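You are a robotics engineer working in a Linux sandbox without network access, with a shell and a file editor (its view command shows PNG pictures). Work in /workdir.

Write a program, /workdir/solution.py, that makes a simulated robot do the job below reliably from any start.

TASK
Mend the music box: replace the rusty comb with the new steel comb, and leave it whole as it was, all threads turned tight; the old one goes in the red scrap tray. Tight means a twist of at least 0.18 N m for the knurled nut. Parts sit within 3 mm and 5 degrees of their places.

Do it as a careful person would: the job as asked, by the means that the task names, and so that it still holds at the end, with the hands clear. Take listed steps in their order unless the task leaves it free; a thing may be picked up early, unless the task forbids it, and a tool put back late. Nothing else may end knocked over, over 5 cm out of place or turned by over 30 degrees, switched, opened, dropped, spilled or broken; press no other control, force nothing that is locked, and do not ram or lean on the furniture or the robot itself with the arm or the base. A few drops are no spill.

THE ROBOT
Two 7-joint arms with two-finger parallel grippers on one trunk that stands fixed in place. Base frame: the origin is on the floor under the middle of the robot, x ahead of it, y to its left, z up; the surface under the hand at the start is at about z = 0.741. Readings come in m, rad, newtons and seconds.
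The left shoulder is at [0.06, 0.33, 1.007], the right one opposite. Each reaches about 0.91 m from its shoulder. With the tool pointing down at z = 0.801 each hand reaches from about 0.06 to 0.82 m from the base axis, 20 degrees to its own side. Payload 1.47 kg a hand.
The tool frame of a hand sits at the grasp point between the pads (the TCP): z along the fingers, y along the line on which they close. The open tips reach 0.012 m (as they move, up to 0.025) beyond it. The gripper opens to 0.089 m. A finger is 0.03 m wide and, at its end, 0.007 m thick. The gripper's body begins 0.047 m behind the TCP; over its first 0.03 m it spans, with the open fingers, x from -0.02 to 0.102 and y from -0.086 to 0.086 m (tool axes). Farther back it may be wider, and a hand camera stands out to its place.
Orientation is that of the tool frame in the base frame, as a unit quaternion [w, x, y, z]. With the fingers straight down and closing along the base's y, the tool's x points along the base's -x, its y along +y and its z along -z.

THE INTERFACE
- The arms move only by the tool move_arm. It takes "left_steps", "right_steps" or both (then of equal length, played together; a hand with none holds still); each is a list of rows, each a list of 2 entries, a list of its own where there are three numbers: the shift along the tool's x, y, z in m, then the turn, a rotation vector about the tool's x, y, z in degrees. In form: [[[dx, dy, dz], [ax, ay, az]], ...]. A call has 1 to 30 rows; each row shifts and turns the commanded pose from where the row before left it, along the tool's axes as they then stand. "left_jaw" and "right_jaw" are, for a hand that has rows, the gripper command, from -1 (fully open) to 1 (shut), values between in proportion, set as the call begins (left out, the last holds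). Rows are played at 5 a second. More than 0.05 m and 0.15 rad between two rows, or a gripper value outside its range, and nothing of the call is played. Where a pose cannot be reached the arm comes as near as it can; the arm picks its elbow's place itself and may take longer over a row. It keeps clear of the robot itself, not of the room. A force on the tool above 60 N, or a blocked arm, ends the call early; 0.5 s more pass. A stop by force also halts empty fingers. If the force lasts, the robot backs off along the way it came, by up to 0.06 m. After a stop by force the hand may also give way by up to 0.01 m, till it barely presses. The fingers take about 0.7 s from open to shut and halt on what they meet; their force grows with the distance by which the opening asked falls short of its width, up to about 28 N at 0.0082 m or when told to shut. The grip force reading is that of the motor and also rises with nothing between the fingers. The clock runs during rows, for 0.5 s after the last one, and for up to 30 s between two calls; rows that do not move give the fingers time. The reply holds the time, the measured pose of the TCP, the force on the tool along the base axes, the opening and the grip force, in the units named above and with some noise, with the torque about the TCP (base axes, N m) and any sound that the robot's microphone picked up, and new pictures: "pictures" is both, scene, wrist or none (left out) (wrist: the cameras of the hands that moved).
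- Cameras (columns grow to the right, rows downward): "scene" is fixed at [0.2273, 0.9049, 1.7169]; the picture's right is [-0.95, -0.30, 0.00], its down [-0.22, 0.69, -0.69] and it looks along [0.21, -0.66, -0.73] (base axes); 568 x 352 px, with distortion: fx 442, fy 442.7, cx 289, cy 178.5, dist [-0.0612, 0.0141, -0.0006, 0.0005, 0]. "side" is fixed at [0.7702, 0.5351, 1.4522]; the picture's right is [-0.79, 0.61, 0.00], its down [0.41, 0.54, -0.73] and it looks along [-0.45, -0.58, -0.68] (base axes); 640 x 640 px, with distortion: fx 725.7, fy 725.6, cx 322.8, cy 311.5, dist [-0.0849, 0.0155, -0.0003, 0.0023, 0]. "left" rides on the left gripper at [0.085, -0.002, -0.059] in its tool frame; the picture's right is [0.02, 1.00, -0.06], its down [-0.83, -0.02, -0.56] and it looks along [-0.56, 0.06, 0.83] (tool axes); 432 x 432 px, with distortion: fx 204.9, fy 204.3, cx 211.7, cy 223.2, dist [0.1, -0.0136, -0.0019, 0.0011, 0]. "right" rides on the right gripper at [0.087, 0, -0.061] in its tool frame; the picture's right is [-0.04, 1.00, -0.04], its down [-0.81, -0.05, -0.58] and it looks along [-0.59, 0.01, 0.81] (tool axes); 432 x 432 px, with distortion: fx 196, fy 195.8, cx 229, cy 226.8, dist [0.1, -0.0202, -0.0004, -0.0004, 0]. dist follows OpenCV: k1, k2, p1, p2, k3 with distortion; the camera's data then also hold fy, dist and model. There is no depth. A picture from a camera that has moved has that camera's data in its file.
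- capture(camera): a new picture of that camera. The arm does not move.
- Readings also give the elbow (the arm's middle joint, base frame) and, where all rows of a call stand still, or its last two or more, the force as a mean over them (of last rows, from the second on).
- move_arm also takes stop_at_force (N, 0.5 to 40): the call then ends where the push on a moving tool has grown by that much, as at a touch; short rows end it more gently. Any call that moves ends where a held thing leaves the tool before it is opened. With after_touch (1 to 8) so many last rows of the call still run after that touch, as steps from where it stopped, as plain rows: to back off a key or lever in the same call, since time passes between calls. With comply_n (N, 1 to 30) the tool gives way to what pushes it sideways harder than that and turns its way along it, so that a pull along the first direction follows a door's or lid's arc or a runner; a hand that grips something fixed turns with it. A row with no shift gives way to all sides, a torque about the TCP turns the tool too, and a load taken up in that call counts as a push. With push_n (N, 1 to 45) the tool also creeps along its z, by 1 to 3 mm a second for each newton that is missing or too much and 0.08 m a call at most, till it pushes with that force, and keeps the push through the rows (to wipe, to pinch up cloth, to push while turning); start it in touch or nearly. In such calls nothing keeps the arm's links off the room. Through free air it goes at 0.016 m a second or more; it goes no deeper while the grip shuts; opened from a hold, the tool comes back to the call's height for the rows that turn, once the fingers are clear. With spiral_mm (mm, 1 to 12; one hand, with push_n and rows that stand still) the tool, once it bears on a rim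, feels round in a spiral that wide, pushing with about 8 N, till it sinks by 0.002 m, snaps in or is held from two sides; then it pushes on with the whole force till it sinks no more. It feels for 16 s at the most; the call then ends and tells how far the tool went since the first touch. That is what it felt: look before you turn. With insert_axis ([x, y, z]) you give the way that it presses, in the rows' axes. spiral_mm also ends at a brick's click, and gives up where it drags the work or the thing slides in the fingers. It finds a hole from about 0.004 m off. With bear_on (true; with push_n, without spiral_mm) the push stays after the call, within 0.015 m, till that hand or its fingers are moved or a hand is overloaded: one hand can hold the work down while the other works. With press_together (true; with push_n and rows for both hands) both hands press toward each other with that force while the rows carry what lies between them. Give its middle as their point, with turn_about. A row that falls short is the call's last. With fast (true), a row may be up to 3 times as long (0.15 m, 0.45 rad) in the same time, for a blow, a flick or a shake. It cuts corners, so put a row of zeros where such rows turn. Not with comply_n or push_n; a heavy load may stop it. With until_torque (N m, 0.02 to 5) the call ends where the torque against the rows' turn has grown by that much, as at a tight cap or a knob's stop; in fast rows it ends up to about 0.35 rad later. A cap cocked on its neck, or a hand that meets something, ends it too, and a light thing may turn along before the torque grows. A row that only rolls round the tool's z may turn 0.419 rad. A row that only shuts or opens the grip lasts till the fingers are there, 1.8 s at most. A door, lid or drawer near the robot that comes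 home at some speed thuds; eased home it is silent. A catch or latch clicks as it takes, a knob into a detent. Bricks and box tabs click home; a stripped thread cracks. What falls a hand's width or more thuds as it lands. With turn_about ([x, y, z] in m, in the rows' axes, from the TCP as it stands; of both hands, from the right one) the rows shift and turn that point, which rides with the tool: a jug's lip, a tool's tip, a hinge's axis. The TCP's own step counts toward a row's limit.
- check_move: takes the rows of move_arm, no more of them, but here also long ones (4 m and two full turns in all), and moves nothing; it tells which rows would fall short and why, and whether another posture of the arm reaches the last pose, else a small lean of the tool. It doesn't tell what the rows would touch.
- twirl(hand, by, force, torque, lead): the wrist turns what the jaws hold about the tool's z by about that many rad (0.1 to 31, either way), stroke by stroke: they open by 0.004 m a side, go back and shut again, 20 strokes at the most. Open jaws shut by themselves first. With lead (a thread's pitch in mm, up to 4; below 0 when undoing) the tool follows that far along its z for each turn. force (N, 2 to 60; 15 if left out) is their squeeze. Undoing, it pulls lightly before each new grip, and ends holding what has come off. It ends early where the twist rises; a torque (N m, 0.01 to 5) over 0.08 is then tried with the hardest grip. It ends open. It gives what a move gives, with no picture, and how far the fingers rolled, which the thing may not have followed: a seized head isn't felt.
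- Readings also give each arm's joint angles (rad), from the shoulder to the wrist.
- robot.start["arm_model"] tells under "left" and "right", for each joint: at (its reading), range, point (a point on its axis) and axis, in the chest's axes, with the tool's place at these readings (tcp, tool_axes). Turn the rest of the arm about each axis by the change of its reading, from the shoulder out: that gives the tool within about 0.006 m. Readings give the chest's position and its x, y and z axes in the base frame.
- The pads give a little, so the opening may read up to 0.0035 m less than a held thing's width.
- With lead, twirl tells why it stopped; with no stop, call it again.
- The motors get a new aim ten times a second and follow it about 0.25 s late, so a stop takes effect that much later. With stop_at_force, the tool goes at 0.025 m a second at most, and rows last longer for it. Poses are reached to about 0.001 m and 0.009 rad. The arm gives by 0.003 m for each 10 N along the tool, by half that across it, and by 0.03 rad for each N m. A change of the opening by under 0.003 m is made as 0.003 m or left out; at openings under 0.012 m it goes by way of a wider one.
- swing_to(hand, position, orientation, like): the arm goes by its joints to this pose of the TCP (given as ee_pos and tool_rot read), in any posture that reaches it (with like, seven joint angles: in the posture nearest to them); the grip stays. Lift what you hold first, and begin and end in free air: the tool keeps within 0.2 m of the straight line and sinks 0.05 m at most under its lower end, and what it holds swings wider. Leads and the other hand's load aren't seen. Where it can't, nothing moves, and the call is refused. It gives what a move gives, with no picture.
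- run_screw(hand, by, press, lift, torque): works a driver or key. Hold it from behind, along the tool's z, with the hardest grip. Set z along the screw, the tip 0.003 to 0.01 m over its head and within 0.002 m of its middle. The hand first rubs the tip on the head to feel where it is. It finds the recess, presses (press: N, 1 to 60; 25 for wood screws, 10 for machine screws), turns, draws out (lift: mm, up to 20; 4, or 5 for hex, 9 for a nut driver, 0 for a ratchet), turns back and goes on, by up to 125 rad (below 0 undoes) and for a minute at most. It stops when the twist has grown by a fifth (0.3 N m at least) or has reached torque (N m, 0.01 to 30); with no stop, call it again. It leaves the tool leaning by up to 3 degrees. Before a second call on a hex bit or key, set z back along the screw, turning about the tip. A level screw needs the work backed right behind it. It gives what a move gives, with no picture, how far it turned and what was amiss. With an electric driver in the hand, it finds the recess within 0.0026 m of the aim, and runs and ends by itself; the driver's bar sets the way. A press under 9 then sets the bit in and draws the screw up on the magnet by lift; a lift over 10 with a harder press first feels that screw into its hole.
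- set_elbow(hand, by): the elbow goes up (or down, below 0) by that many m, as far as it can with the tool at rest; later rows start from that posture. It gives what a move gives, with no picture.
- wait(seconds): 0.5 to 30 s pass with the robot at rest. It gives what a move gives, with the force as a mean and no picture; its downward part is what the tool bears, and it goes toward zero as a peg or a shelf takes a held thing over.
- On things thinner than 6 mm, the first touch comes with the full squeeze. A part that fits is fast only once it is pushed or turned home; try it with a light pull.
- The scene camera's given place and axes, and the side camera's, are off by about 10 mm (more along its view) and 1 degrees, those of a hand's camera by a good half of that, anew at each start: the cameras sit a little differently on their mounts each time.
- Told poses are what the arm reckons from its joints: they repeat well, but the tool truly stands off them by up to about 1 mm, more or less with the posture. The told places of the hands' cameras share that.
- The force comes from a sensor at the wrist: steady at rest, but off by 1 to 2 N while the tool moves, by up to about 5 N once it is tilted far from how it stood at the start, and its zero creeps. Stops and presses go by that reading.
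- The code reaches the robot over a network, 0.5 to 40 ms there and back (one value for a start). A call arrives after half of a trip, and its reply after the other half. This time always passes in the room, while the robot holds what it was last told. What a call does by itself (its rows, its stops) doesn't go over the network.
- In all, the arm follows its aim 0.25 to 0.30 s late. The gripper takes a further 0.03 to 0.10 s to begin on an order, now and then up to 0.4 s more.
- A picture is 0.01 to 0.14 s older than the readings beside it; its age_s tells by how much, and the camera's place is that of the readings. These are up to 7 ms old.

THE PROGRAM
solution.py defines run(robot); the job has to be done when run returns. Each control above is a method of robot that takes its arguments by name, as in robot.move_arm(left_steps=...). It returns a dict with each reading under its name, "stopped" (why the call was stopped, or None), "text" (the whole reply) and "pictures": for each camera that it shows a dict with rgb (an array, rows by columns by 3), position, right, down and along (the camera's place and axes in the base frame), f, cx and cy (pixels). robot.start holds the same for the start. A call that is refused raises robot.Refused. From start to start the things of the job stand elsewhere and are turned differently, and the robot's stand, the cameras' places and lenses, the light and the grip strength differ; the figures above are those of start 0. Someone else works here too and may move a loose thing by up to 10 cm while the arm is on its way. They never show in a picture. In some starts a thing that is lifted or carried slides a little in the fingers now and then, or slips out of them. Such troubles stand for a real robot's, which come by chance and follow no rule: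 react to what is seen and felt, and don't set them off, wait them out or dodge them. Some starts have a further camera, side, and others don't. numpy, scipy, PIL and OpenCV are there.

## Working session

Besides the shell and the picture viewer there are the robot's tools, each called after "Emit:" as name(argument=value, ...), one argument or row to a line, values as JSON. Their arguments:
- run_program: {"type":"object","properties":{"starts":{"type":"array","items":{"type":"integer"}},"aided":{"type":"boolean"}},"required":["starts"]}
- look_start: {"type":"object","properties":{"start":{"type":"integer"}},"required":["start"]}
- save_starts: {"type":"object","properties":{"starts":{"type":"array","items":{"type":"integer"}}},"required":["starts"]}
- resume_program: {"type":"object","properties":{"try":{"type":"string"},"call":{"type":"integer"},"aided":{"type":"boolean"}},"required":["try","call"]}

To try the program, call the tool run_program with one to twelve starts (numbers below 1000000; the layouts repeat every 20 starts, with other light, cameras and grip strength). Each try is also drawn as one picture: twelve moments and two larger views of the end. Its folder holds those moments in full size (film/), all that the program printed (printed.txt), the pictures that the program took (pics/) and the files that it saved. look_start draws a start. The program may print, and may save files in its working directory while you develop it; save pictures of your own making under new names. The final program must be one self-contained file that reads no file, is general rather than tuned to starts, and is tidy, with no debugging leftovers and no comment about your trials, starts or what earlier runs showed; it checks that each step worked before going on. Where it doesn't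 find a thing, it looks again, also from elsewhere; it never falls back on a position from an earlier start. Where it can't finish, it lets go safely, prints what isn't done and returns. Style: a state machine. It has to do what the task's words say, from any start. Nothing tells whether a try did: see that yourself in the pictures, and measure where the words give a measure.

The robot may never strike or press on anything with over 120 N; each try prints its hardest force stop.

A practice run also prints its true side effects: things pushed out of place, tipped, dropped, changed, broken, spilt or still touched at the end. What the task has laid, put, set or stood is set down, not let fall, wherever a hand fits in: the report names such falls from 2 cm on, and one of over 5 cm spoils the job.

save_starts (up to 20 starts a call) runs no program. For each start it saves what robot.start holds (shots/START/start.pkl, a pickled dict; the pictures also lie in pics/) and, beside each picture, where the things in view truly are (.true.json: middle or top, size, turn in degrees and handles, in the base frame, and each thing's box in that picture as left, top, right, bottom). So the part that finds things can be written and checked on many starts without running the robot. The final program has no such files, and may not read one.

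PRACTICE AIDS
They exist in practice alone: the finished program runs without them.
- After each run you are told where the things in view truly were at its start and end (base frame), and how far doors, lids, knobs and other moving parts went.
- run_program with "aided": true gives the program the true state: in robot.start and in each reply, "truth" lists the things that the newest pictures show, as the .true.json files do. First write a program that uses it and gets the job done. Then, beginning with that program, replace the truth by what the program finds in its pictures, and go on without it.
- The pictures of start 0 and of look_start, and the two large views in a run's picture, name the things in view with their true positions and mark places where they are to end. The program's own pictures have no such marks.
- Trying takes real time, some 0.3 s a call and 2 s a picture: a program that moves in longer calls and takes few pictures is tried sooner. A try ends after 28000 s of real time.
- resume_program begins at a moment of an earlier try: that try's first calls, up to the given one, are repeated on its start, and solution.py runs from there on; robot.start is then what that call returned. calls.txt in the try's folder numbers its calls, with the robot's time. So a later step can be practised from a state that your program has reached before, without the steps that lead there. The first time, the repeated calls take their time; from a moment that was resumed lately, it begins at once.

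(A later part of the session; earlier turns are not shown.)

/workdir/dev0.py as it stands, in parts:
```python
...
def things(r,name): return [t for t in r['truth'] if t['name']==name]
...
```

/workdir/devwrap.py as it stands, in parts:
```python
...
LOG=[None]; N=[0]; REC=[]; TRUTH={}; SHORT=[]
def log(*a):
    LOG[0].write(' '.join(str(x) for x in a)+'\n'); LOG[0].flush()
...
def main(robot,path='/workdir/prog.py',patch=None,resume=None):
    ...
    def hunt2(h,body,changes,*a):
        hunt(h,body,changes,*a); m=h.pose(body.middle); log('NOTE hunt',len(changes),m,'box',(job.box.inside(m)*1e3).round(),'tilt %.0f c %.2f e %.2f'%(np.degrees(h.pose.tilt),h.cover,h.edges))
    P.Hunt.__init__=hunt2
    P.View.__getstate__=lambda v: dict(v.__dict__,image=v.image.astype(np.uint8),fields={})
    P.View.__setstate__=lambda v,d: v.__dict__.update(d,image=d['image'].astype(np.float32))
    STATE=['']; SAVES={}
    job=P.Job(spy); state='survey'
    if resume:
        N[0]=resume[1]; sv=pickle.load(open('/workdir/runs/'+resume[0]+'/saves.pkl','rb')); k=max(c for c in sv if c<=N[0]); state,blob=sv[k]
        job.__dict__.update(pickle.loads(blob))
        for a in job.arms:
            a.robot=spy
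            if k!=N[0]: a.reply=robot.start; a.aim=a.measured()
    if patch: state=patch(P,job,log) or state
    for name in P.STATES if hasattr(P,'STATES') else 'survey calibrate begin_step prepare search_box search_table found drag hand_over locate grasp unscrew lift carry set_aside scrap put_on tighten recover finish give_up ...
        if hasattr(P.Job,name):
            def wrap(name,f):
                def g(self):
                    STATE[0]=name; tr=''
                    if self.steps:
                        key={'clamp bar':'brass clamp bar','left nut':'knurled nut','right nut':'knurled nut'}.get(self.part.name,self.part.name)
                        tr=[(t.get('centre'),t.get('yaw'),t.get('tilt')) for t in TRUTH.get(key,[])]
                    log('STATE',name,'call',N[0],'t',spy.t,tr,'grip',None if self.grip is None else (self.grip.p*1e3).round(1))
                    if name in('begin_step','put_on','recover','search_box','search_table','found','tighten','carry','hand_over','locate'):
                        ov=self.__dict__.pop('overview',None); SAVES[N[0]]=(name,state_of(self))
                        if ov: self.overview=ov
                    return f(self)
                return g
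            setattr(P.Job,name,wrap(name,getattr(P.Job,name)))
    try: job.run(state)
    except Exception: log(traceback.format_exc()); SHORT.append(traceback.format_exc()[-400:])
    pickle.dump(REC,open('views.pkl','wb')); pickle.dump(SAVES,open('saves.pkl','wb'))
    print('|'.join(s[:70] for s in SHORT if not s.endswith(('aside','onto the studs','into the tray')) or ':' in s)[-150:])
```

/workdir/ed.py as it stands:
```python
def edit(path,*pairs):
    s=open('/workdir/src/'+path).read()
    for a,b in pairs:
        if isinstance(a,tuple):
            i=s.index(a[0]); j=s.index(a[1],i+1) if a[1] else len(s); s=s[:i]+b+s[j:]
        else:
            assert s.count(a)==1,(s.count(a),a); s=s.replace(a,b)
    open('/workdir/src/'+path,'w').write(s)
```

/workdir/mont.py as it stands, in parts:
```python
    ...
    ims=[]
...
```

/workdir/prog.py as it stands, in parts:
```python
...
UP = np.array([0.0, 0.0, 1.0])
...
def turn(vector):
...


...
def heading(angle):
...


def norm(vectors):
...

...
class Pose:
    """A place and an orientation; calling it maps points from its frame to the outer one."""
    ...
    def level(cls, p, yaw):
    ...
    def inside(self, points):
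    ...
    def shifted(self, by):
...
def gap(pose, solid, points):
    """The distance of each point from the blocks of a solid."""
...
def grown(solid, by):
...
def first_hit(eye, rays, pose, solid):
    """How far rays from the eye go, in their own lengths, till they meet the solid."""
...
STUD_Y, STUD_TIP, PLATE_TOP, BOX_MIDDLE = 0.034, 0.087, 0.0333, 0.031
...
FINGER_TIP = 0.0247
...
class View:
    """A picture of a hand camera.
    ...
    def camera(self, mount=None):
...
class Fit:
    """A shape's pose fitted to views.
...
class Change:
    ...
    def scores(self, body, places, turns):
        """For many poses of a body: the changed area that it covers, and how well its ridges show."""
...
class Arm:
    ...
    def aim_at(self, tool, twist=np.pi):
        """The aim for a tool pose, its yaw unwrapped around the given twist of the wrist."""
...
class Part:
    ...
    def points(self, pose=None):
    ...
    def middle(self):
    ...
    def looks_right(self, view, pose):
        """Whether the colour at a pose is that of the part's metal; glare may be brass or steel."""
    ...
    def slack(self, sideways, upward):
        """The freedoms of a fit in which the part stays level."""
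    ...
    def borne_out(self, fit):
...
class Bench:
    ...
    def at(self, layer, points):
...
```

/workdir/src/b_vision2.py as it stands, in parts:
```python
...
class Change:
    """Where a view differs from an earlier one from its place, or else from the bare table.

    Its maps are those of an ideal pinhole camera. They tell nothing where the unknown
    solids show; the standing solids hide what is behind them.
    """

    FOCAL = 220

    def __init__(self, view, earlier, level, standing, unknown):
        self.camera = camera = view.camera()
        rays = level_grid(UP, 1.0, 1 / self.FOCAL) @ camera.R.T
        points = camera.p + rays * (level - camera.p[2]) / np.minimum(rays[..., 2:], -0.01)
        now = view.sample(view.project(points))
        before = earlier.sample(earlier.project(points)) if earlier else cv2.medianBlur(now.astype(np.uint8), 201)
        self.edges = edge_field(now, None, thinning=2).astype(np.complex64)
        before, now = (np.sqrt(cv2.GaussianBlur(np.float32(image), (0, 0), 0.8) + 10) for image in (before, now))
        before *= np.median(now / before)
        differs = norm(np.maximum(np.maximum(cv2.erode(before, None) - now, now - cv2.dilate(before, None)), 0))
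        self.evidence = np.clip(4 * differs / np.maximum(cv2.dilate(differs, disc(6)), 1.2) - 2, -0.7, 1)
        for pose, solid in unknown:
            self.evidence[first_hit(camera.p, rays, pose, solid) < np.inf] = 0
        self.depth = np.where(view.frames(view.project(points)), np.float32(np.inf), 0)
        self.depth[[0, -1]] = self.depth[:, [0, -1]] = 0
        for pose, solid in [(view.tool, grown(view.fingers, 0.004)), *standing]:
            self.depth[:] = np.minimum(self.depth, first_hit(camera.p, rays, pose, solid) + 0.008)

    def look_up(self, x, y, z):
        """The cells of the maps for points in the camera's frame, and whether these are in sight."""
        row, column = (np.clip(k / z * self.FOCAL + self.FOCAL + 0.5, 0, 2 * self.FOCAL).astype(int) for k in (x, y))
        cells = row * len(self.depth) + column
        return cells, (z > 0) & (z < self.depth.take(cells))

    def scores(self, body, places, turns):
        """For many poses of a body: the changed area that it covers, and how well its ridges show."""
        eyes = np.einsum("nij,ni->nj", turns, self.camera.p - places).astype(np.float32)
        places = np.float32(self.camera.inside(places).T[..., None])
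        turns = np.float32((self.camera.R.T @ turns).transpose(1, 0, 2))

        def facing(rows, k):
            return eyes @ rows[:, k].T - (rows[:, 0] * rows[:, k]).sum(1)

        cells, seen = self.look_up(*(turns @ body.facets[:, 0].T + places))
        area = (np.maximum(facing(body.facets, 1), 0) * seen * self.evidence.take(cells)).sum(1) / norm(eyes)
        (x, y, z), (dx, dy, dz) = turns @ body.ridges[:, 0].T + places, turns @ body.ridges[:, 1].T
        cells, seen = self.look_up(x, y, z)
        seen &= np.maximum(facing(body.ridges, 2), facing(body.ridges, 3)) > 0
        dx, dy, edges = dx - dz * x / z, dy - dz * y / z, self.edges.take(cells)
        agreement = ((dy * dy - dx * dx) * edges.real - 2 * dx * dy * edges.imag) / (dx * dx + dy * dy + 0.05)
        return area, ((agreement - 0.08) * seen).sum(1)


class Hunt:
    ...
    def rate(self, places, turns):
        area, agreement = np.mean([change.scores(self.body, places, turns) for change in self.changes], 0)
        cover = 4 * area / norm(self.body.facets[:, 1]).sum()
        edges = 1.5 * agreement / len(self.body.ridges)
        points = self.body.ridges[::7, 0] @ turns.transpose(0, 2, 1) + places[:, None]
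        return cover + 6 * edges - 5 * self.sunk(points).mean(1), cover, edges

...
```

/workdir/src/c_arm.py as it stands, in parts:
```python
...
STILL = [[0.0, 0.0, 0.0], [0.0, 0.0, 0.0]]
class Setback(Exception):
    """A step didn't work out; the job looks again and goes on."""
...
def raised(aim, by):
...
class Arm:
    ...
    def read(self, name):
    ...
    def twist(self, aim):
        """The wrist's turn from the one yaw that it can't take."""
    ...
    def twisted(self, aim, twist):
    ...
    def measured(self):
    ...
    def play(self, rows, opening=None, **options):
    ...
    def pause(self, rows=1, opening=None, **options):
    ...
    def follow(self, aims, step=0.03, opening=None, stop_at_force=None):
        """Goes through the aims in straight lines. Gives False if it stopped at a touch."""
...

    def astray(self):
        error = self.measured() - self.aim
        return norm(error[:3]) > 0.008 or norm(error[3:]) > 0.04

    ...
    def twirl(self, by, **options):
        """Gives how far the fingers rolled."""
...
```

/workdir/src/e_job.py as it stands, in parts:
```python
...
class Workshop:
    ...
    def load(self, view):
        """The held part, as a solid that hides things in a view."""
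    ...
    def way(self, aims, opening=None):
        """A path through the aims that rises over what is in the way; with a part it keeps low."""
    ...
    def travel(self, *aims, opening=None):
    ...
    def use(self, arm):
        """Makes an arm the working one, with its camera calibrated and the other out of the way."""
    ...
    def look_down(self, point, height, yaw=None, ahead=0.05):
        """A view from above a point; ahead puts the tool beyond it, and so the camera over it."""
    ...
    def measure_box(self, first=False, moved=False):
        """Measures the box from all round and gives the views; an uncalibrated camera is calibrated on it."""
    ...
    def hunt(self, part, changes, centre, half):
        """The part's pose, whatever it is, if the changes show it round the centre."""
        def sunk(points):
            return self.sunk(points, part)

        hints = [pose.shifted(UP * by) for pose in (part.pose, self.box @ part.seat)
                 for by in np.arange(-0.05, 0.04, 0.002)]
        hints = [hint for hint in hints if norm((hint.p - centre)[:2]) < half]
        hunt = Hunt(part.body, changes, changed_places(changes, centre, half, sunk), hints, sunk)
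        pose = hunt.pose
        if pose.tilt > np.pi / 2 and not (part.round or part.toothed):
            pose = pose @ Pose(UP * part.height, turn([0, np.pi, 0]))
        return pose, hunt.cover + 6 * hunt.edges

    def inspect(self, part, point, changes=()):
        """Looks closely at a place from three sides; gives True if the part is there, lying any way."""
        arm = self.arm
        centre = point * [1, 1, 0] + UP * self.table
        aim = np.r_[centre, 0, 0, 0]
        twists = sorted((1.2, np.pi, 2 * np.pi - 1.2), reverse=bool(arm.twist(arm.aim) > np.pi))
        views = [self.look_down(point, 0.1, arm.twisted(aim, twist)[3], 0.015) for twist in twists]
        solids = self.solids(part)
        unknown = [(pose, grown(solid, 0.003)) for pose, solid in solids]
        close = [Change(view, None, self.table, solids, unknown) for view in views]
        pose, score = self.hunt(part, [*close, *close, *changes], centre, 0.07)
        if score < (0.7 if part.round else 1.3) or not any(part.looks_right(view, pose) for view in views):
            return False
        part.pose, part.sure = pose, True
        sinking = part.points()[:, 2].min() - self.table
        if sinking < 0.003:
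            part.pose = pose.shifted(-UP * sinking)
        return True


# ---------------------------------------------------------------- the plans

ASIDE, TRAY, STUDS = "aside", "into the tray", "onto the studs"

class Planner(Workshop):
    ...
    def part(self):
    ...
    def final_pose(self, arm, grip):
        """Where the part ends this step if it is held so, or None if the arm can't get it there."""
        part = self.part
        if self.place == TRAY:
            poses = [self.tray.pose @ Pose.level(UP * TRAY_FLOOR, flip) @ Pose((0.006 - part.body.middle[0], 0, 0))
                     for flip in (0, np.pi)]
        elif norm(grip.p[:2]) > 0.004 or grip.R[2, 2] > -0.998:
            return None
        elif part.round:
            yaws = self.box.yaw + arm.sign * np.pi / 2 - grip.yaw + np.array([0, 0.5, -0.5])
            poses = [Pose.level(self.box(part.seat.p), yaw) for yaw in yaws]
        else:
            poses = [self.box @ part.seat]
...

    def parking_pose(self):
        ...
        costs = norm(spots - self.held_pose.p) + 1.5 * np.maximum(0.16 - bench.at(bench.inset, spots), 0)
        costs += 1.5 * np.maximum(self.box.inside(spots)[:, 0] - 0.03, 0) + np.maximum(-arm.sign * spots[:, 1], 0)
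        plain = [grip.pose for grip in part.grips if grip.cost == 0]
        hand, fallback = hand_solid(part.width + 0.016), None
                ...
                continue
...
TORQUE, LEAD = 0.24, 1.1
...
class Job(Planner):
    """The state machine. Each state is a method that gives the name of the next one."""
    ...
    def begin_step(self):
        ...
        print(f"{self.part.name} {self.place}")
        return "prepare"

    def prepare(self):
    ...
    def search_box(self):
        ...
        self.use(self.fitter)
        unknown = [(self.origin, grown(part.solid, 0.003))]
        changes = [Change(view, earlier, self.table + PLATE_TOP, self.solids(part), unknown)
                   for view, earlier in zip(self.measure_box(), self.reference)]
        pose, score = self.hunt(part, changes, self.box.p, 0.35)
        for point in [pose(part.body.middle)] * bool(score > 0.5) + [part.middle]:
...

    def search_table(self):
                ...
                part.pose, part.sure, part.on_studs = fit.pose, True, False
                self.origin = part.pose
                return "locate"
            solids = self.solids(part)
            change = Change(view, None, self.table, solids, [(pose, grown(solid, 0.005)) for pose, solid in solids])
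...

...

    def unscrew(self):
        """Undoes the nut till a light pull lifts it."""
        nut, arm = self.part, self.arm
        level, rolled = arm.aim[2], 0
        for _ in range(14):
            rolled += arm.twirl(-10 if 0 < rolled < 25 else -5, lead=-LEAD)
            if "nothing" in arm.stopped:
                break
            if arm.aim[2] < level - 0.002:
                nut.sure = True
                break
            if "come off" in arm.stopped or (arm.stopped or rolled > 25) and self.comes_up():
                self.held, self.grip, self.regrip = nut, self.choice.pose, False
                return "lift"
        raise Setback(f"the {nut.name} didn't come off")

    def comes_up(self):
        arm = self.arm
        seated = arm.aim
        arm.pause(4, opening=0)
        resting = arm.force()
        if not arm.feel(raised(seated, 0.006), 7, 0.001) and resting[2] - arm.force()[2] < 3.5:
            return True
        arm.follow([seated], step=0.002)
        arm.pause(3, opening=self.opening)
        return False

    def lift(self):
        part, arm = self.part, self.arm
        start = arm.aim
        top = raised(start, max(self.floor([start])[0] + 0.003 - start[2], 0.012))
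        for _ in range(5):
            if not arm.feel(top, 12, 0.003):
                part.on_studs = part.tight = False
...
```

View /workdir/v/a.png

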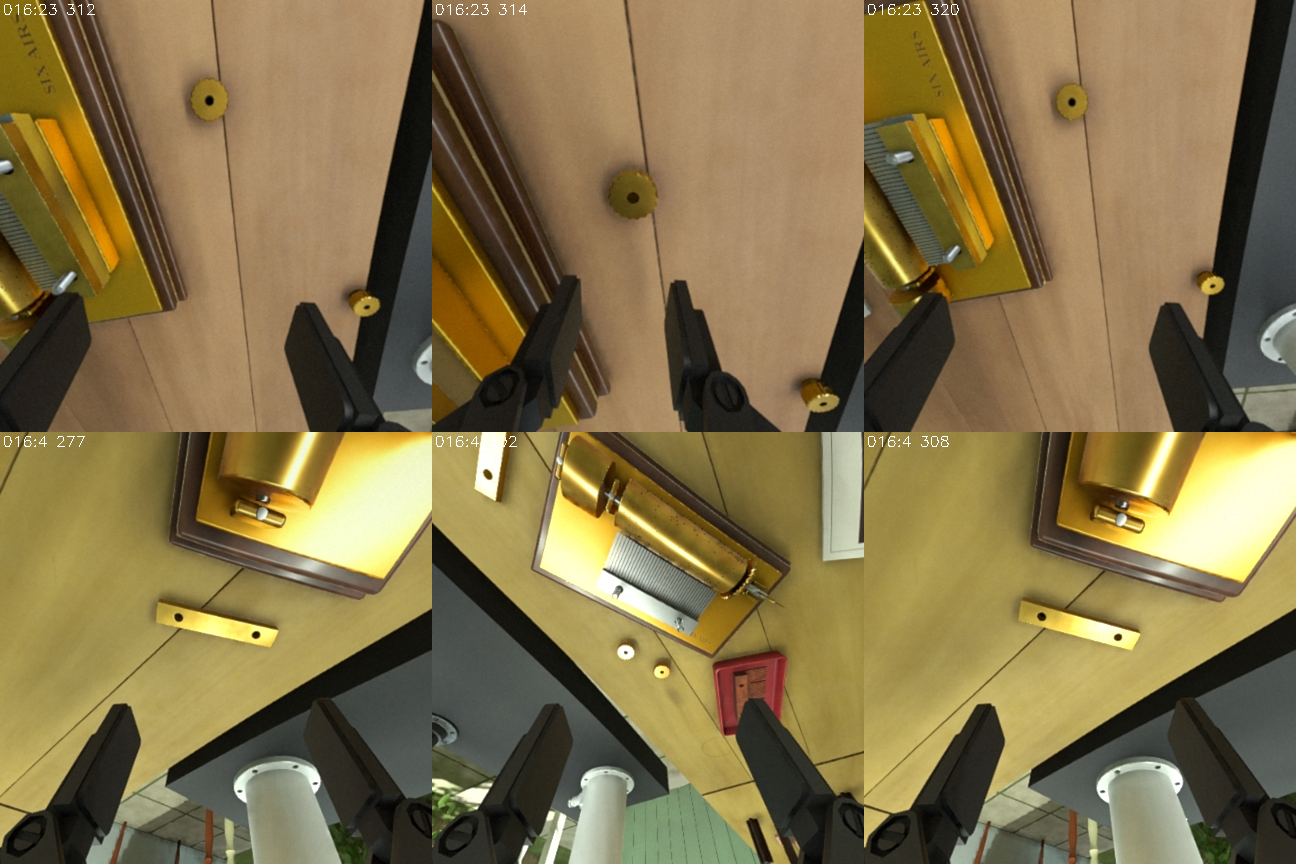

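```bash
cd /workdir && python3 - <<'E'
from ed import edit
edit('e_job.py',
(('    def unscrew(self):','    def comes_up(self):'),'''    def unscrew(self):
        """Undoes the nut till a light pull lifts it; the fingers follow it up only so far that they keep their hold."""
        nut, arm = self.part, self.arm
        lowest = (self.box @ nut.seat).p[2] + nut.grip_height + FINGER_TIP
        rolled = self.loosen()
        for _ in range(12):
            height = np.clip(arm.aim[2], lowest - 0.001, lowest + 0.004)
            if height != arm.aim[2]:
                arm.follow([raised(arm.aim, height - arm.aim[2])], step=0.002)
            rolled += arm.twirl(-11 if rolled < 20 else -5, lead=-LEAD)
            if "nothing" in arm.stopped:
                break
            if "come off" in arm.stopped or (arm.stopped or rolled > 25) and self.comes_up():
                self.held, self.grip, self.regrip = nut, self.choice.pose, False
                return "lift"
        raise Setback(f"the {nut.name} didn't come off")

    def loosen(self):
        """Turns the nut with the hardest grip, ever more briskly, till it runs lightly; gives the last turn."""
        arm = self.arm
        for attempt in range(8):
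            start = arm.aim
            end = arm.twisted(start, np.clip(arm.twist(start) + 2 * arm.sign, 0.4, 2 * np.pi - 0.4))
            arm.pause(4, opening=0)
            arm.roll(end[3], 0.4 if attempt else 0.14)
            light = abs(arm.read("ft_torque")[2]) < 0.07 and end[3] - start[3] > 1
            arm.pause(4, opening=self.opening)
            if light:
                break
            arm.roll(end[3] - 2 - 0.1 * attempt)
        return end[3] - start[3]

'''),
(('    def inspect(self','\n\n# ---------------------------------------------------------------- the plans'),'''    def oddities(self, view, part):
        """What a view shows on the table besides the known things."""
        solids = self.solids(part)
        change = Change(view, None, self.table, solids, [(pose, grown(solid, 0.004)) for pose, solid in solids])
        change.evidence[self.bench.at(self.bench.beyond, change.points)] = 0
        return change

    def inspect(self, part, point, changes=()):
        """Looks closely at a place from three sides; gives True if the part is there, lying any way."""
        arm = self.arm
        centre = point * [1, 1, 0] + UP * self.table
        aim = np.r_[centre, 0, 0, 0]
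        twists = sorted((1.2, np.pi, 2 * np.pi - 1.2), reverse=bool(arm.twist(arm.aim) > np.pi))
        views = [self.look_down(point, 0.1, arm.twisted(aim, twist)[3], 0.015) for twist in twists]
        close = [self.oddities(view, part) for view in views]
        pose, score = self.hunt(part, [*close, *close, *changes], centre, 0.07)
        if score < (0.7 if part.round else 1.3) or not any(part.looks_right(view, pose) for view in views):
            return False
        part.pose, part.sure = pose, True
        sinking = part.points()[:, 2].min() - self.table
        if sinking < 0.003:
            part.pose = pose.shifted(-UP * sinking)
        return True

    def spot_on_studs(self, part, views):
        """The best fit of a part that sits on the studs, or None."""
        fits = [Fit(views, part.shape, (self.box @ part.seat).shifted(UP * rise), part.slack(0.0005, 0.002),
                    (0.003, 0.0015), self.solids(part)) for rise in (0, 0.005)]
        fits = [fit for fit in fits if part.borne_out(fit)]
        return max(fits, key=lambda fit: fit.edges, default=None)
'''),
('''        pose = hunt.pose
''','''        pose, points = hunt.pose, part.points(hunt.pose)
        if min(points[:, 2].min() - self.table, *(gap(*thing, points).min() for thing in self.solids(part))) > 0.006:
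            return pose, 0
'''),
('''        unknown = [(self.origin, grown(part.solid, 0.003))]
        changes = [Change(view, earlier, self.table + PLATE_TOP, self.solids(part), unknown)
                   for view, earlier in zip(self.measure_box(), self.reference)]
''','''        views = self.measure_box()
        fit = self.spot_on_studs(part, views)
        if fit:
            part.pose, part.sure = fit.pose, True
            return "found"
        unknown = [(self.origin, grown(part.solid, 0.003))]
        changes = [Change(view, earlier, self.table + PLATE_TOP, self.solids(part), unknown)
                   for view, earlier in zip(views, self.reference)]
'''),
('''            solids = self.solids(part)
            change = Change(view, None, self.table, solids, [(pose, grown(solid, 0.005)) for pose, solid in solids])
            pose, score = (fit.pose, np.inf) if fit else self.hunt(part, [change], centre, 0.12)
''','''            pose, score = (fit.pose, np.inf) if fit else self.hunt(part, [self.oddities(view, part)], centre, 0.12)
'''),
('''        costs += 1.5 * np.maximum(self.box.inside(spots)[:, 0] - 0.03, 0) + np.maximum(-arm.sign * spots[:, 1], 0)
''','''        costs += 1.5 * np.maximum(self.box.inside(spots)[:, 0] - 0.08, 0) + np.maximum(-arm.sign * spots[:, 1], 0)
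        costs += 3 * np.maximum(0.24 - norm(spots - self.box.p), 0) * (self.place == ASIDE)
'''))
edit('b_vision2.py',('        points = camera.p + rays *','        self.points = points = camera.p + rays *'))
edit('c_arm.py',('    def astray(self):','''    def roll(self, yaw, step=0.4):
        """Turns the tool about its own axis."""
        count = max(int(np.ceil(abs(yaw - self.aim[3]) / step)), 1)
        self.play([[STILL[0], [0.0, 0.0, float(np.degrees(self.aim[3] - yaw)) / count]]] * count)
        self.aim = self.measured() if self.stopped else np.r_[self.aim[:3], yaw, self.aim[4:]]

    def astray(self):'''))
E
python3 build.py
cat > t18.py <<'E'
# seat check: present vs absent, on prepare round trips
from vw import *
import devwrap,prog
View.__setstate__=lambda v,d: v.__dict__.update(d,image=d['image'].astype(np.float32))
for run in sys.argv[1:]:
    sv=pickle.load(open('runs/'+run.replace(':','_start')+'/saves.pkl','rb')); o=[]; seen=set()
    for k,(name,blob) in sv.items():
        if name!='locate': continue
        j=Job.__new__(Job); j.__dict__.update(pickle.loads(blob))
        if len(j.steps) in seen: continue
        seen.add(len(j.steps)); p=j.part
        fits=[Fit(j.reference,p.shape,(j.box@p.seat).shifted(UP*r),p.slack(.0005,.002),(.003,.0015),j.solids(p)) for r in (0,.005)]
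        f=max(fits,key=lambda f:f.edges)
        o.append('%s%s %.2f/%.2f@%.0f%s'%('+' if p.on_studs else '-',p.name.split()[1][0],f.edges,f.holes,(f.pose.p-j.box(p.seat.p))[2]*1e3,'' if any(map(p.borne_out,fits))==p.on_studs else ' WRONG'))
    print(run,' '.join(o).replace('0.','.'),flush=True)
E
python3 t18.py 016:10 016:15 016:22 016:23 016:4 016:5 016:16
```

```text
016:10 +n .57/1.00@-0 +n .52/1.00@-1 +b .78/.00@-1 WRONG +c .88/.00@-2 WRONG -c .55/.00@-1 -b .54/.00@6 -n .11/.00@-4 -n .13/.00@-5
016:15 +n .56/1.00@-0 +n .54/1.00@1 +b .71/.00@2 WRONG +c .87/.00@-1 WRONG -c .47/.00@-0 -b .59/.00@1 -n .12/.00@-4 -n .13/.00@-4
016:22 +n .44/.98@-0 +n .57/.90@-1 +b .73/.00@-2 WRONG +c .84/.00@-2 WRONG -c .37/.00@-0 -b .54/.00@3 -n .06/.00@-4 -n .11/.00@-4
016:23 +n .59/1.00@-0 +n .51/1.00@-1 +b .74/.00@-1 WRONG +c .88/.00@-2 WRONG -c .47/.00@2 -b .55/.00@-2 -n .05/.00@-3 -n .08/.00@-5
016:4 +n .53/1.00@0 +n .56/1.00@-1 +b .72/.00@-1 WRONG +c .89/.00@-1 WRONG -c .41/.00@-0 -b .70/.00@-7 -n .13/.10@-6 -n .08/.00@-4
016:5 +n .59/1.00@-1 +n .58/1.00@-1 +b .78/.00@-1 WRONG +c .89/.00@-2 WRONG -c .38/.00@-0 -b .37/.00@1 -n .04/.00@-4 -n .05/.00@-6
016:16 +n .63/1.00@0 +n .57/1.00@1 +b .81/.00@-1 WRONG +c .88/.00@-1 WRONG -c .46/.00@4 -b .63/.00@-3 -n .01/.00@-3 -n .04/.00@-4
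```

```bash
cd /workdir && cat > t19.py <<'E'
from vw import *
View.__setstate__=lambda v,d: v.__dict__.update(d,image=d['image'].astype(np.float32))
for run in sys.argv[1:]:
    sv=pickle.load(open('runs/'+run.replace(':','_start')+'/saves.pkl','rb')); J={}
    for k,(name,blob) in sv.items():
        if name!='locate': continue
        j=Job.__new__(Job); j.__dict__.update(pickle.loads(blob)); J.setdefault(8-len(j.steps),j)
    o=[]
    for k in range(7):
        j=J[k]; p=j.part; r=[]
        for other in (k-1,k+1):
            if other<0: continue
            ch=[Change(a,b,j.table+PLATE_TOP,j.solids(p),[]) for a,b in zip(J[other].reference,j.reference)]
            r.append('%.2f'%(4*np.mean([c.scores(p.body,p.middle[None],p.pose.R[None])[0] for c in ch])/norm(p.body.facets[:,1]).sum()))
        o.append(p.name.split()[1]+' '+'/'.join(r))
    print(run,' '.join(o).replace('0.','.'),flush=True)
E
python3 t19.py 016:10 016:15 016:22 016:23 016:4 016:5 016:16
```

```text
016:10 nut -.03 nut -.55/-.06 bar -.53/.59 comb -.22/1.03 comb -.31/.24 bar -.44/.10 nut -.57/.04
016:15 nut -.17 nut -.61/-.07 bar -.49/.52 comb -.02/1.12 comb -.51/.61 bar -.68/.56 nut -.69/.24
016:22 nut -.01 nut -.49/.05 bar -.04/.58 comb .07/1.08 comb -.14/.14 bar -.45/.22 nut -.56/.15
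016:23 nut .09 nut -.65/.09 bar -.48/.66 comb -.20/1.09 comb .04/.25 bar -.58/.38 nut -.68/-.69
016:4 nut .12 nut -.56/.20 bar -.25/.65 comb -.03/1.11 comb -.06/.08 bar -.43/.12 nut -.68/.10
016:5 nut .01 nut -.58/.08 bar -.42/.85 comb -.15/1.17 comb -.25/.23 bar -.73/.47 nut -.68/.44
016:16 nut .03 nut -.65/.09 bar -.51/.71 comb -.18/1.07 comb -.14/.15 bar -.07/.52 nut -.69/.21
```

```bash
cd /workdir && python3 - <<'E'
from ed import edit
edit('b_vision2.py',
('''    Its maps are those of an ideal pinhole camera. They tell nothing where the unknown
    solids show; the standing solids hide what is behind them.
''','''    Its maps are those of an ideal pinhole camera. The standing solids hide what is behind them.
'''),
('level, standing, unknown):','level, standing):'),
('''        for pose, solid in unknown:
            self.evidence[first_hit(camera.p, rays, pose, solid) < np.inf] = 0
''',''),
('''    def look_up(self''','''    def ignore(self, pose, solid):
        """Takes away the evidence where a solid shows."""
        eye = self.camera.p
        self.evidence[first_hit(eye, self.points - eye, pose, grown(solid, 0.0035)) < np.inf] = 0

    def look_up(self'''),
('the changed area that it covers, and','how far its silhouette has changed, and'),
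('        return area, ((agreement - 0.08) * seen).sum(1)','        return 4 * area / norm(body.facets[:, 1]).sum(), 1.5 * ((agreement - 0.08) * seen).mean(1)'),
(('        area, agreement = np.mean(','        points = self.body.ridges[::7'),'        cover, edges = np.mean([change.scores(self.body, places, turns) for change in self.changes], 0)\n'))
edit('e_job.py',
('''self.table, solids, [(pose, grown(solid, 0.004)) for pose, solid in solids])
''','''self.table, solids)
        for pose, solid in solids:
            change.ignore(pose, solid)
'''),
('''        """The best fit of a part that sits on the studs, or None."""''','''        """The best fit of a nut that sits on its stud, or None."""'''),
('def spot_on_studs(self, part, views)','def spot_on_stud(self, part, views)'),
(('        fit = self.spot_on_studs(part, views)','        pose, score = self.hunt(part, changes, self.box.p'),'''        changes = [Change(view, earlier, self.table + PLATE_TOP, self.solids(part))
                   for view, earlier in zip(views, self.reference)]
        gone = np.mean([change.scores(part.body, origin([part.body.middle]), origin.R[None])[0] for change in changes])
        fit = part.round and self.spot_on_stud(part, views)
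        if fit or gone < -0.1 and not part.round:
            part.pose, part.sure = fit.pose if fit else origin, True
            return "found"
        for change in changes:
            change.ignore(origin, part.solid)
'''),
('''        part = self.part
        self.use(self.fitter)
        views = self.measure_box()''','''        part, origin = self.part, self.origin
        self.use(self.fitter)
        views = self.measure_box()'''),
('''                self.origin = part.pose
                return "locate"
''','''                return "prepare"
'''))
E
python3 build.py
cat > drop_test.py <<'E'
import sys; sys.path.insert(0,'/workdir')
import devwrap, numpy as np
SEED=0; STEPS=range(8)
def patch(P,job,log):
    rng=np.random.default_rng(SEED+int(abs(job.arms[0].aim[:3].sum())*1e5)); done=set(); orig=P.Job.carry
    def carry(self):
        k=8-len(self.steps)
        if k in done or k not in STEPS or self.regrip: return orig(self)
        done.add(k); part,arm=self.part,self.arm
        side=rng.uniform(-1,1)*np.radians(110)+np.pi
        if part.toothed: side=(1 if part.metal=='steel' else -1)*np.radians(rng.uniform(50,170))
        d=P.heading(side); edge=min(0.13/abs(d[1]),(0.044 if d[0]<0 else .1)/abs(d[0]))+(0.0 if part.round else 0.02)
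        p=part.seat.p*[1,1,0]+d*edge*rng.uniform(0.0,1)
        pose=self.box@P.Pose.level(p+P.UP*(P.STUD_TIP*self.scale+0.011),rng.normal()*P.norm(p)*3)
        aim=arm.aim_at(pose@self.grip)
        if part.round: aim[3]=arm.aim[3]
        self.travel(aim)
        log('NOTE drop',part.name,(p[:2]*1e3).round())
        arm.pause(8,opening=part.width+0.006)
        if abs(arm.opening-self.choice.width)<.0046: arm.pause(2,opening=part.width+0.01)
        raise P.Setback('D')
    P.Job.carry=carry
def run(robot): devwrap.main(robot,patch=patch)
E
python3 - <<'E'
s=open('/workdir/devwrap.py').read()
s=s.replace("""log('NOTE hunt',len(changes),m,'box',(job.box.inside(m)*1e3).round(),'tilt %.0f c %.2f e %.2f'%(np.degrees(h.pose.tilt),h.cover,h.edges))""","""T=min(TRUTH.get(KEY(job.part),[]),key=lambda t:P.norm(t['centre']-m),default=None)
        log('NOTE hunt%d'%len(changes),(job.box.inside(m)*1e3).round().astype(int),'t%.0f c%.2f e%.2f'%(np.degrees(h.pose.tilt),h.cover,h.edges),T and 'off %.0f t%s'%(1e3*P.norm(T['centre']-m),T['tilt']))""")
s=s.replace("def log(*a):","def KEY(p): return {'clamp bar':'brass clamp bar','left nut':'knurled nut','right nut':'knurled nut'}.get(p.name,p.name)\ndef log(*a):")
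s=s.replace("log('STATE',name,","if name in('hand_over','drag'): log('NOTE',name)\n                    log('STATE',name,").replace("[-150:])","[-60:])")
open('/workdir/devwrap.py','w').write(s)
E
cp drop_test.py solution.py
```

```text
(no output)
```

Emit:
run_program(
  starts=[1,2,3,8,13,17],
  aided=true,
)

```text
start 1: the program ran to its end; ended at 2667 s after 922 calls; force stops 0; side effects: tune nut0 on the floor; picture: runs/023_start1/film.png
truly, at the start (base frame, m): cylinder music box middle [0.357, 0.003, 0.785], turned -106.0 degrees; steel comb middle [0.541, 0.128, 0.748], turned 25.0 degrees; brass clamp bar middle [0.328, 0.011, 0.811], turned -106.0 degrees; knurled nut middle [0.338, 0.044, 0.826], turned 168.0 degrees; knurled nut middle [0.319, -0.021, 0.824], turned -106.0 degrees; rusty comb middle [0.344, 0.007, 0.801], turned -106.0 degrees; red scrap tray top [0.436, -0.254, 0.746], turned -98.0 degrees; red scrap tray middle [0.436, -0.254, 0.753], turned -98.0 degrees; round polish tin middle [0.778, -0.452, 0.757], turned 73.0 degrees; leaflet middle [0.738, -0.007, 0.884], turned -99.0 degrees
truly, at the end (base frame, m): cylinder music box middle [0.356, 0.003, 0.785], turned -106.0 degrees; steel comb middle [0.342, 0.007, 0.801], turned -106.0 degrees; brass clamp bar middle [0.328, 0.012, 0.811], turned -106.0 degrees; knurled nut middle [0.204, 0.253, 0.01], turned -138.0 degrees; knurled nut middle [0.324, -0.234, 0.75], turned -111.0 degrees; rusty comb middle [0.444, -0.254, 0.752], turned -98.0 degrees; red scrap tray top [0.436, -0.254, 0.746], turned -98.0 degrees; red scrap tray middle [0.436, -0.254, 0.753], turned -98.0 degrees
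/workdir/runs/023_start1/prog_used.py:581: RuntimeWarning: divide by zero encountered in divide
  row, column = (np.clip(k / z * self.FOCAL + self.FOCAL + 0.5, 0, 2 * self.FOCAL).astype(int) for k in (x, y))
/workdir/runs/023_start1/prog_used.py:599: RuntimeWarning: divide by zero encountered in divide
  dx, dy, edges = dx - dz * x / z, dy - dz * y / z, self.edges.take(cells)
/workdir/runs/023_start1/prog_used.py:600: RuntimeWarning: invalid value encountered in subtract
  agreement = ((dy * dy - dx * dx) * edges.real - 2 * dx * dy * edges.imag) / (dx * dx + dy * dy + 0.05)
|Not done: left nut onto the studs, right nut onto the studs

start 2: the program ran to its end; ended at 2890 s after 1026 calls; force stops 0; side effects: none; picture: runs/023_start2/film.png
truly, at the start (base frame, m): cylinder music box middle [0.547, -0.004, 0.789], turned -60.0 degrees; steel comb middle [0.526, 0.273, 0.753], turned 34.0 degrees; brass clamp bar middle [0.522, -0.018, 0.813], turned -60.0 degrees; knurled nut middle [0.507, 0.009, 0.825], turned 150.0 degrees; knurled nut middle [0.538, -0.046, 0.825], turned -60.0 degrees; rusty comb middle [0.536, -0.011, 0.803], turned -60.0 degrees; red scrap tray top [0.586, -0.297, 0.751], turned -71.0 degrees; red scrap tray middle [0.586, -0.297, 0.758], turned -71.0 degrees; leaflet middle [0.785, 0.054, 0.89], turned -82.0 degrees
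truly, at the end (base frame, m): cylinder music box middle [0.54, -0.054, 0.789], turned -57.0 degrees; steel comb middle [0.529, -0.061, 0.803], turned -56.0 degrees; brass clamp bar middle [0.515, -0.069, 0.813], turned -57.0 degrees; knurled nut middle [0.547, -0.37, 0.759], turned 110.0 degrees; knurled nut middle [0.669, -0.205, 0.755], turned -28.0 degrees; rusty comb middle [0.593, -0.297, 0.757], turned -70.0 degrees; red scrap tray top [0.586, -0.297, 0.751], turned -71.0 degrees; leaflet middle [0.785, 0.054, 0.89], turned -82.0 degrees
ht nut onto the studs|give_up: the arm fell short of its aim

start 3: the program ran to its end; ended at 1864 s after 586 calls; force stops 0; side effects: none; picture: runs/023_start3/film.png
truly, at the start (base frame, m): cylinder music box middle [0.485, 0.034, 0.791], turned -88.0 degrees; steel comb middle [0.565, 0.326, 0.751], turned -80.0 degrees; brass clamp bar middle [0.452, 0.033, 0.819], turned -88.0 degrees; knurled nut middle [0.451, 0.07, 0.833], turned 161.0 degrees; knurled nut middle [0.454, -0.003, 0.833], turned -88.0 degrees; rusty comb middle [0.47, 0.034, 0.808], turned -88.0 degrees; red scrap tray top [0.417, -0.309, 0.748], turned -83.0 degrees; red scrap tray middle [0.417, -0.309, 0.755], turned -83.0 degrees
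truly, at the end (base frame, m): cylinder music box middle [0.485, 0.034, 0.791], turned -88.0 degrees; steel comb middle [0.32, 0.041, 0.749], turned -86.0 degrees; brass clamp bar middle [0.446, 0.225, 0.749], turned -5.0 degrees; knurled nut middle [0.475, 0.274, 0.753], turned -172.0 degrees; knurled nut middle [0.355, -0.19, 0.753], turned 100.0 degrees; rusty comb middle [0.423, -0.31, 0.755], turned -84.0 degrees; red scrap tray top [0.417, -0.309, 0.748], turned -83.0 degrees; red scrap tray middle [0.417, -0.309, 0.755], turned -83.0 degrees
steel comb onto the studs, clamp bar onto the studs, left nu

start 8: the program ran to its end; ended at 1070 s after 249 calls; force stops 0; side effects: none; picture: runs/023_start8/film.png
truly, at the start (base frame, m): cylinder music box middle [0.417, 0.135, 0.793], turned -94.0 degrees; steel comb middle [0.592, 0.121, 0.754], turned 56.0 degrees; brass clamp bar middle [0.386, 0.137, 0.821], turned -94.0 degrees; knurled nut middle [0.388, 0.173, 0.834], turned -94.0 degrees; knurled nut middle [0.383, 0.102, 0.835], turned 70.0 degrees; rusty comb middle [0.403, 0.136, 0.81], turned -94.0 degrees; red scrap tray top [0.477, -0.158, 0.751], turned -106.0 degrees; red scrap tray middle [0.477, -0.158, 0.758], turned -106.0 degrees
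truly, at the end (base frame, m): cylinder music box middle [0.417, 0.135, 0.793], turned -94.0 degrees; steel comb middle [0.592, 0.121, 0.754], turned 56.0 degrees; brass clamp bar middle [0.386, 0.138, 0.821], turned -94.0 degrees; knurled nut middle [0.612, -0.069, 0.756], turned 149.0 degrees; knurled nut middle [0.385, 0.121, 0.834], turned 47.0 degrees; rusty comb middle [0.402, 0.136, 0.81], turned -94.0 degrees; red scrap tray top [0.477, -0.158, 0.751], turned -106.0 degrees; grooved post middle [0.401, -0.716, 0.792], turned -88.0 degrees; grooved post middle [0.476, -0.714, 0.792], turned -93.0 degrees; red scrap tray middle [0.477, -0.158, 0.758], turned -106.0 degrees
right nut aside, clamp bar aside, rusty comb into the tray,

start 13: the program ran to its end; ended at 1376 s after 479 calls; force stops 1, the hardest at 60 N; side effects: none; picture: runs/023_start13/film.png
truly, at the start (base frame, m): cylinder music box middle [0.503, 0.115, 0.775], turned -117.0 degrees; steel comb middle [0.632, 0.353, 0.737], turned -45.0 degrees; brass clamp bar middle [0.476, 0.129, 0.8], turned -117.0 degrees; knurled nut middle [0.491, 0.159, 0.814], turned -162.0 degrees; knurled nut middle [0.461, 0.099, 0.813], turned -7.0 degrees; rusty comb middle [0.49, 0.122, 0.79], turned -117.0 degrees; red scrap tray top [0.546, -0.217, 0.735], turned -101.0 degrees; red scrap tray middle [0.546, -0.217, 0.742], turned -101.0 degrees
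truly, at the end (base frame, m): cylinder music box middle [0.503, 0.115, 0.775], turned -117.0 degrees; steel comb middle [0.632, 0.353, 0.737], turned -45.0 degrees; brass clamp bar middle [0.384, 0.179, 0.736], turned -116.0 degrees; knurled nut middle [0.446, -0.115, 0.739], turned 65.0 degrees; knurled nut middle [0.414, -0.175, 0.739], turned 81.0 degrees; rusty comb middle [0.49, 0.122, 0.79], turned -117.0 degrees; red scrap tray top [0.546, -0.217, 0.735], turned -101.0 degrees; leaflet middle [0.856, 0.013, 0.859], turned -82.0 degrees; red scrap tray middle [0.546, -0.217, 0.742], turned -101.0 degrees
to the studs, clamp b|give_up: the arm fell short of its aim

start 17: the program ran to its end; ended at 430 s after 123 calls; force stops 0; side effects: none; picture: runs/023_start17/film.png
truly, at the start (base frame, m): cylinder music box middle [0.549, -0.006, 0.788], turned -103.0 degrees; steel comb middle [0.418, 0.234, 0.748], turned 173.0 degrees; brass clamp bar middle [0.518, 0.001, 0.815], turned -103.0 degrees; knurled nut middle [0.526, 0.036, 0.828], turned -103.0 degrees; knurled nut middle [0.51, -0.034, 0.828], turned -103.0 degrees; rusty comb middle [0.535, -0.002, 0.804], turned -103.0 degrees; red scrap tray top [0.567, -0.266, 0.746], turned -74.0 degrees; red scrap tray middle [0.567, -0.266, 0.752], turned -74.0 degrees
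truly, at the end (base frame, m): cylinder music box middle [0.549, -0.006, 0.788], turned -103.0 degrees; steel comb middle [0.418, 0.234, 0.748], turned 173.0 degrees; brass clamp bar middle [0.518, 0.001, 0.815], turned -103.0 degrees; knurled nut middle [0.184, -0.01, 0.059], turned -10.0 degrees; knurled nut middle [0.51, -0.034, 0.828], turned -103.0 degrees; rusty comb middle [0.535, -0.002, 0.804], turned -103.0 degrees; red scrap tray top [0.567, -0.266, 0.746], turned -74.0 degrees; red scrap tray middle [0.567, -0.266, 0.752], turned -74.0 degrees
left nut aside, right nut aside, clamp bar aside, rusty comb
```

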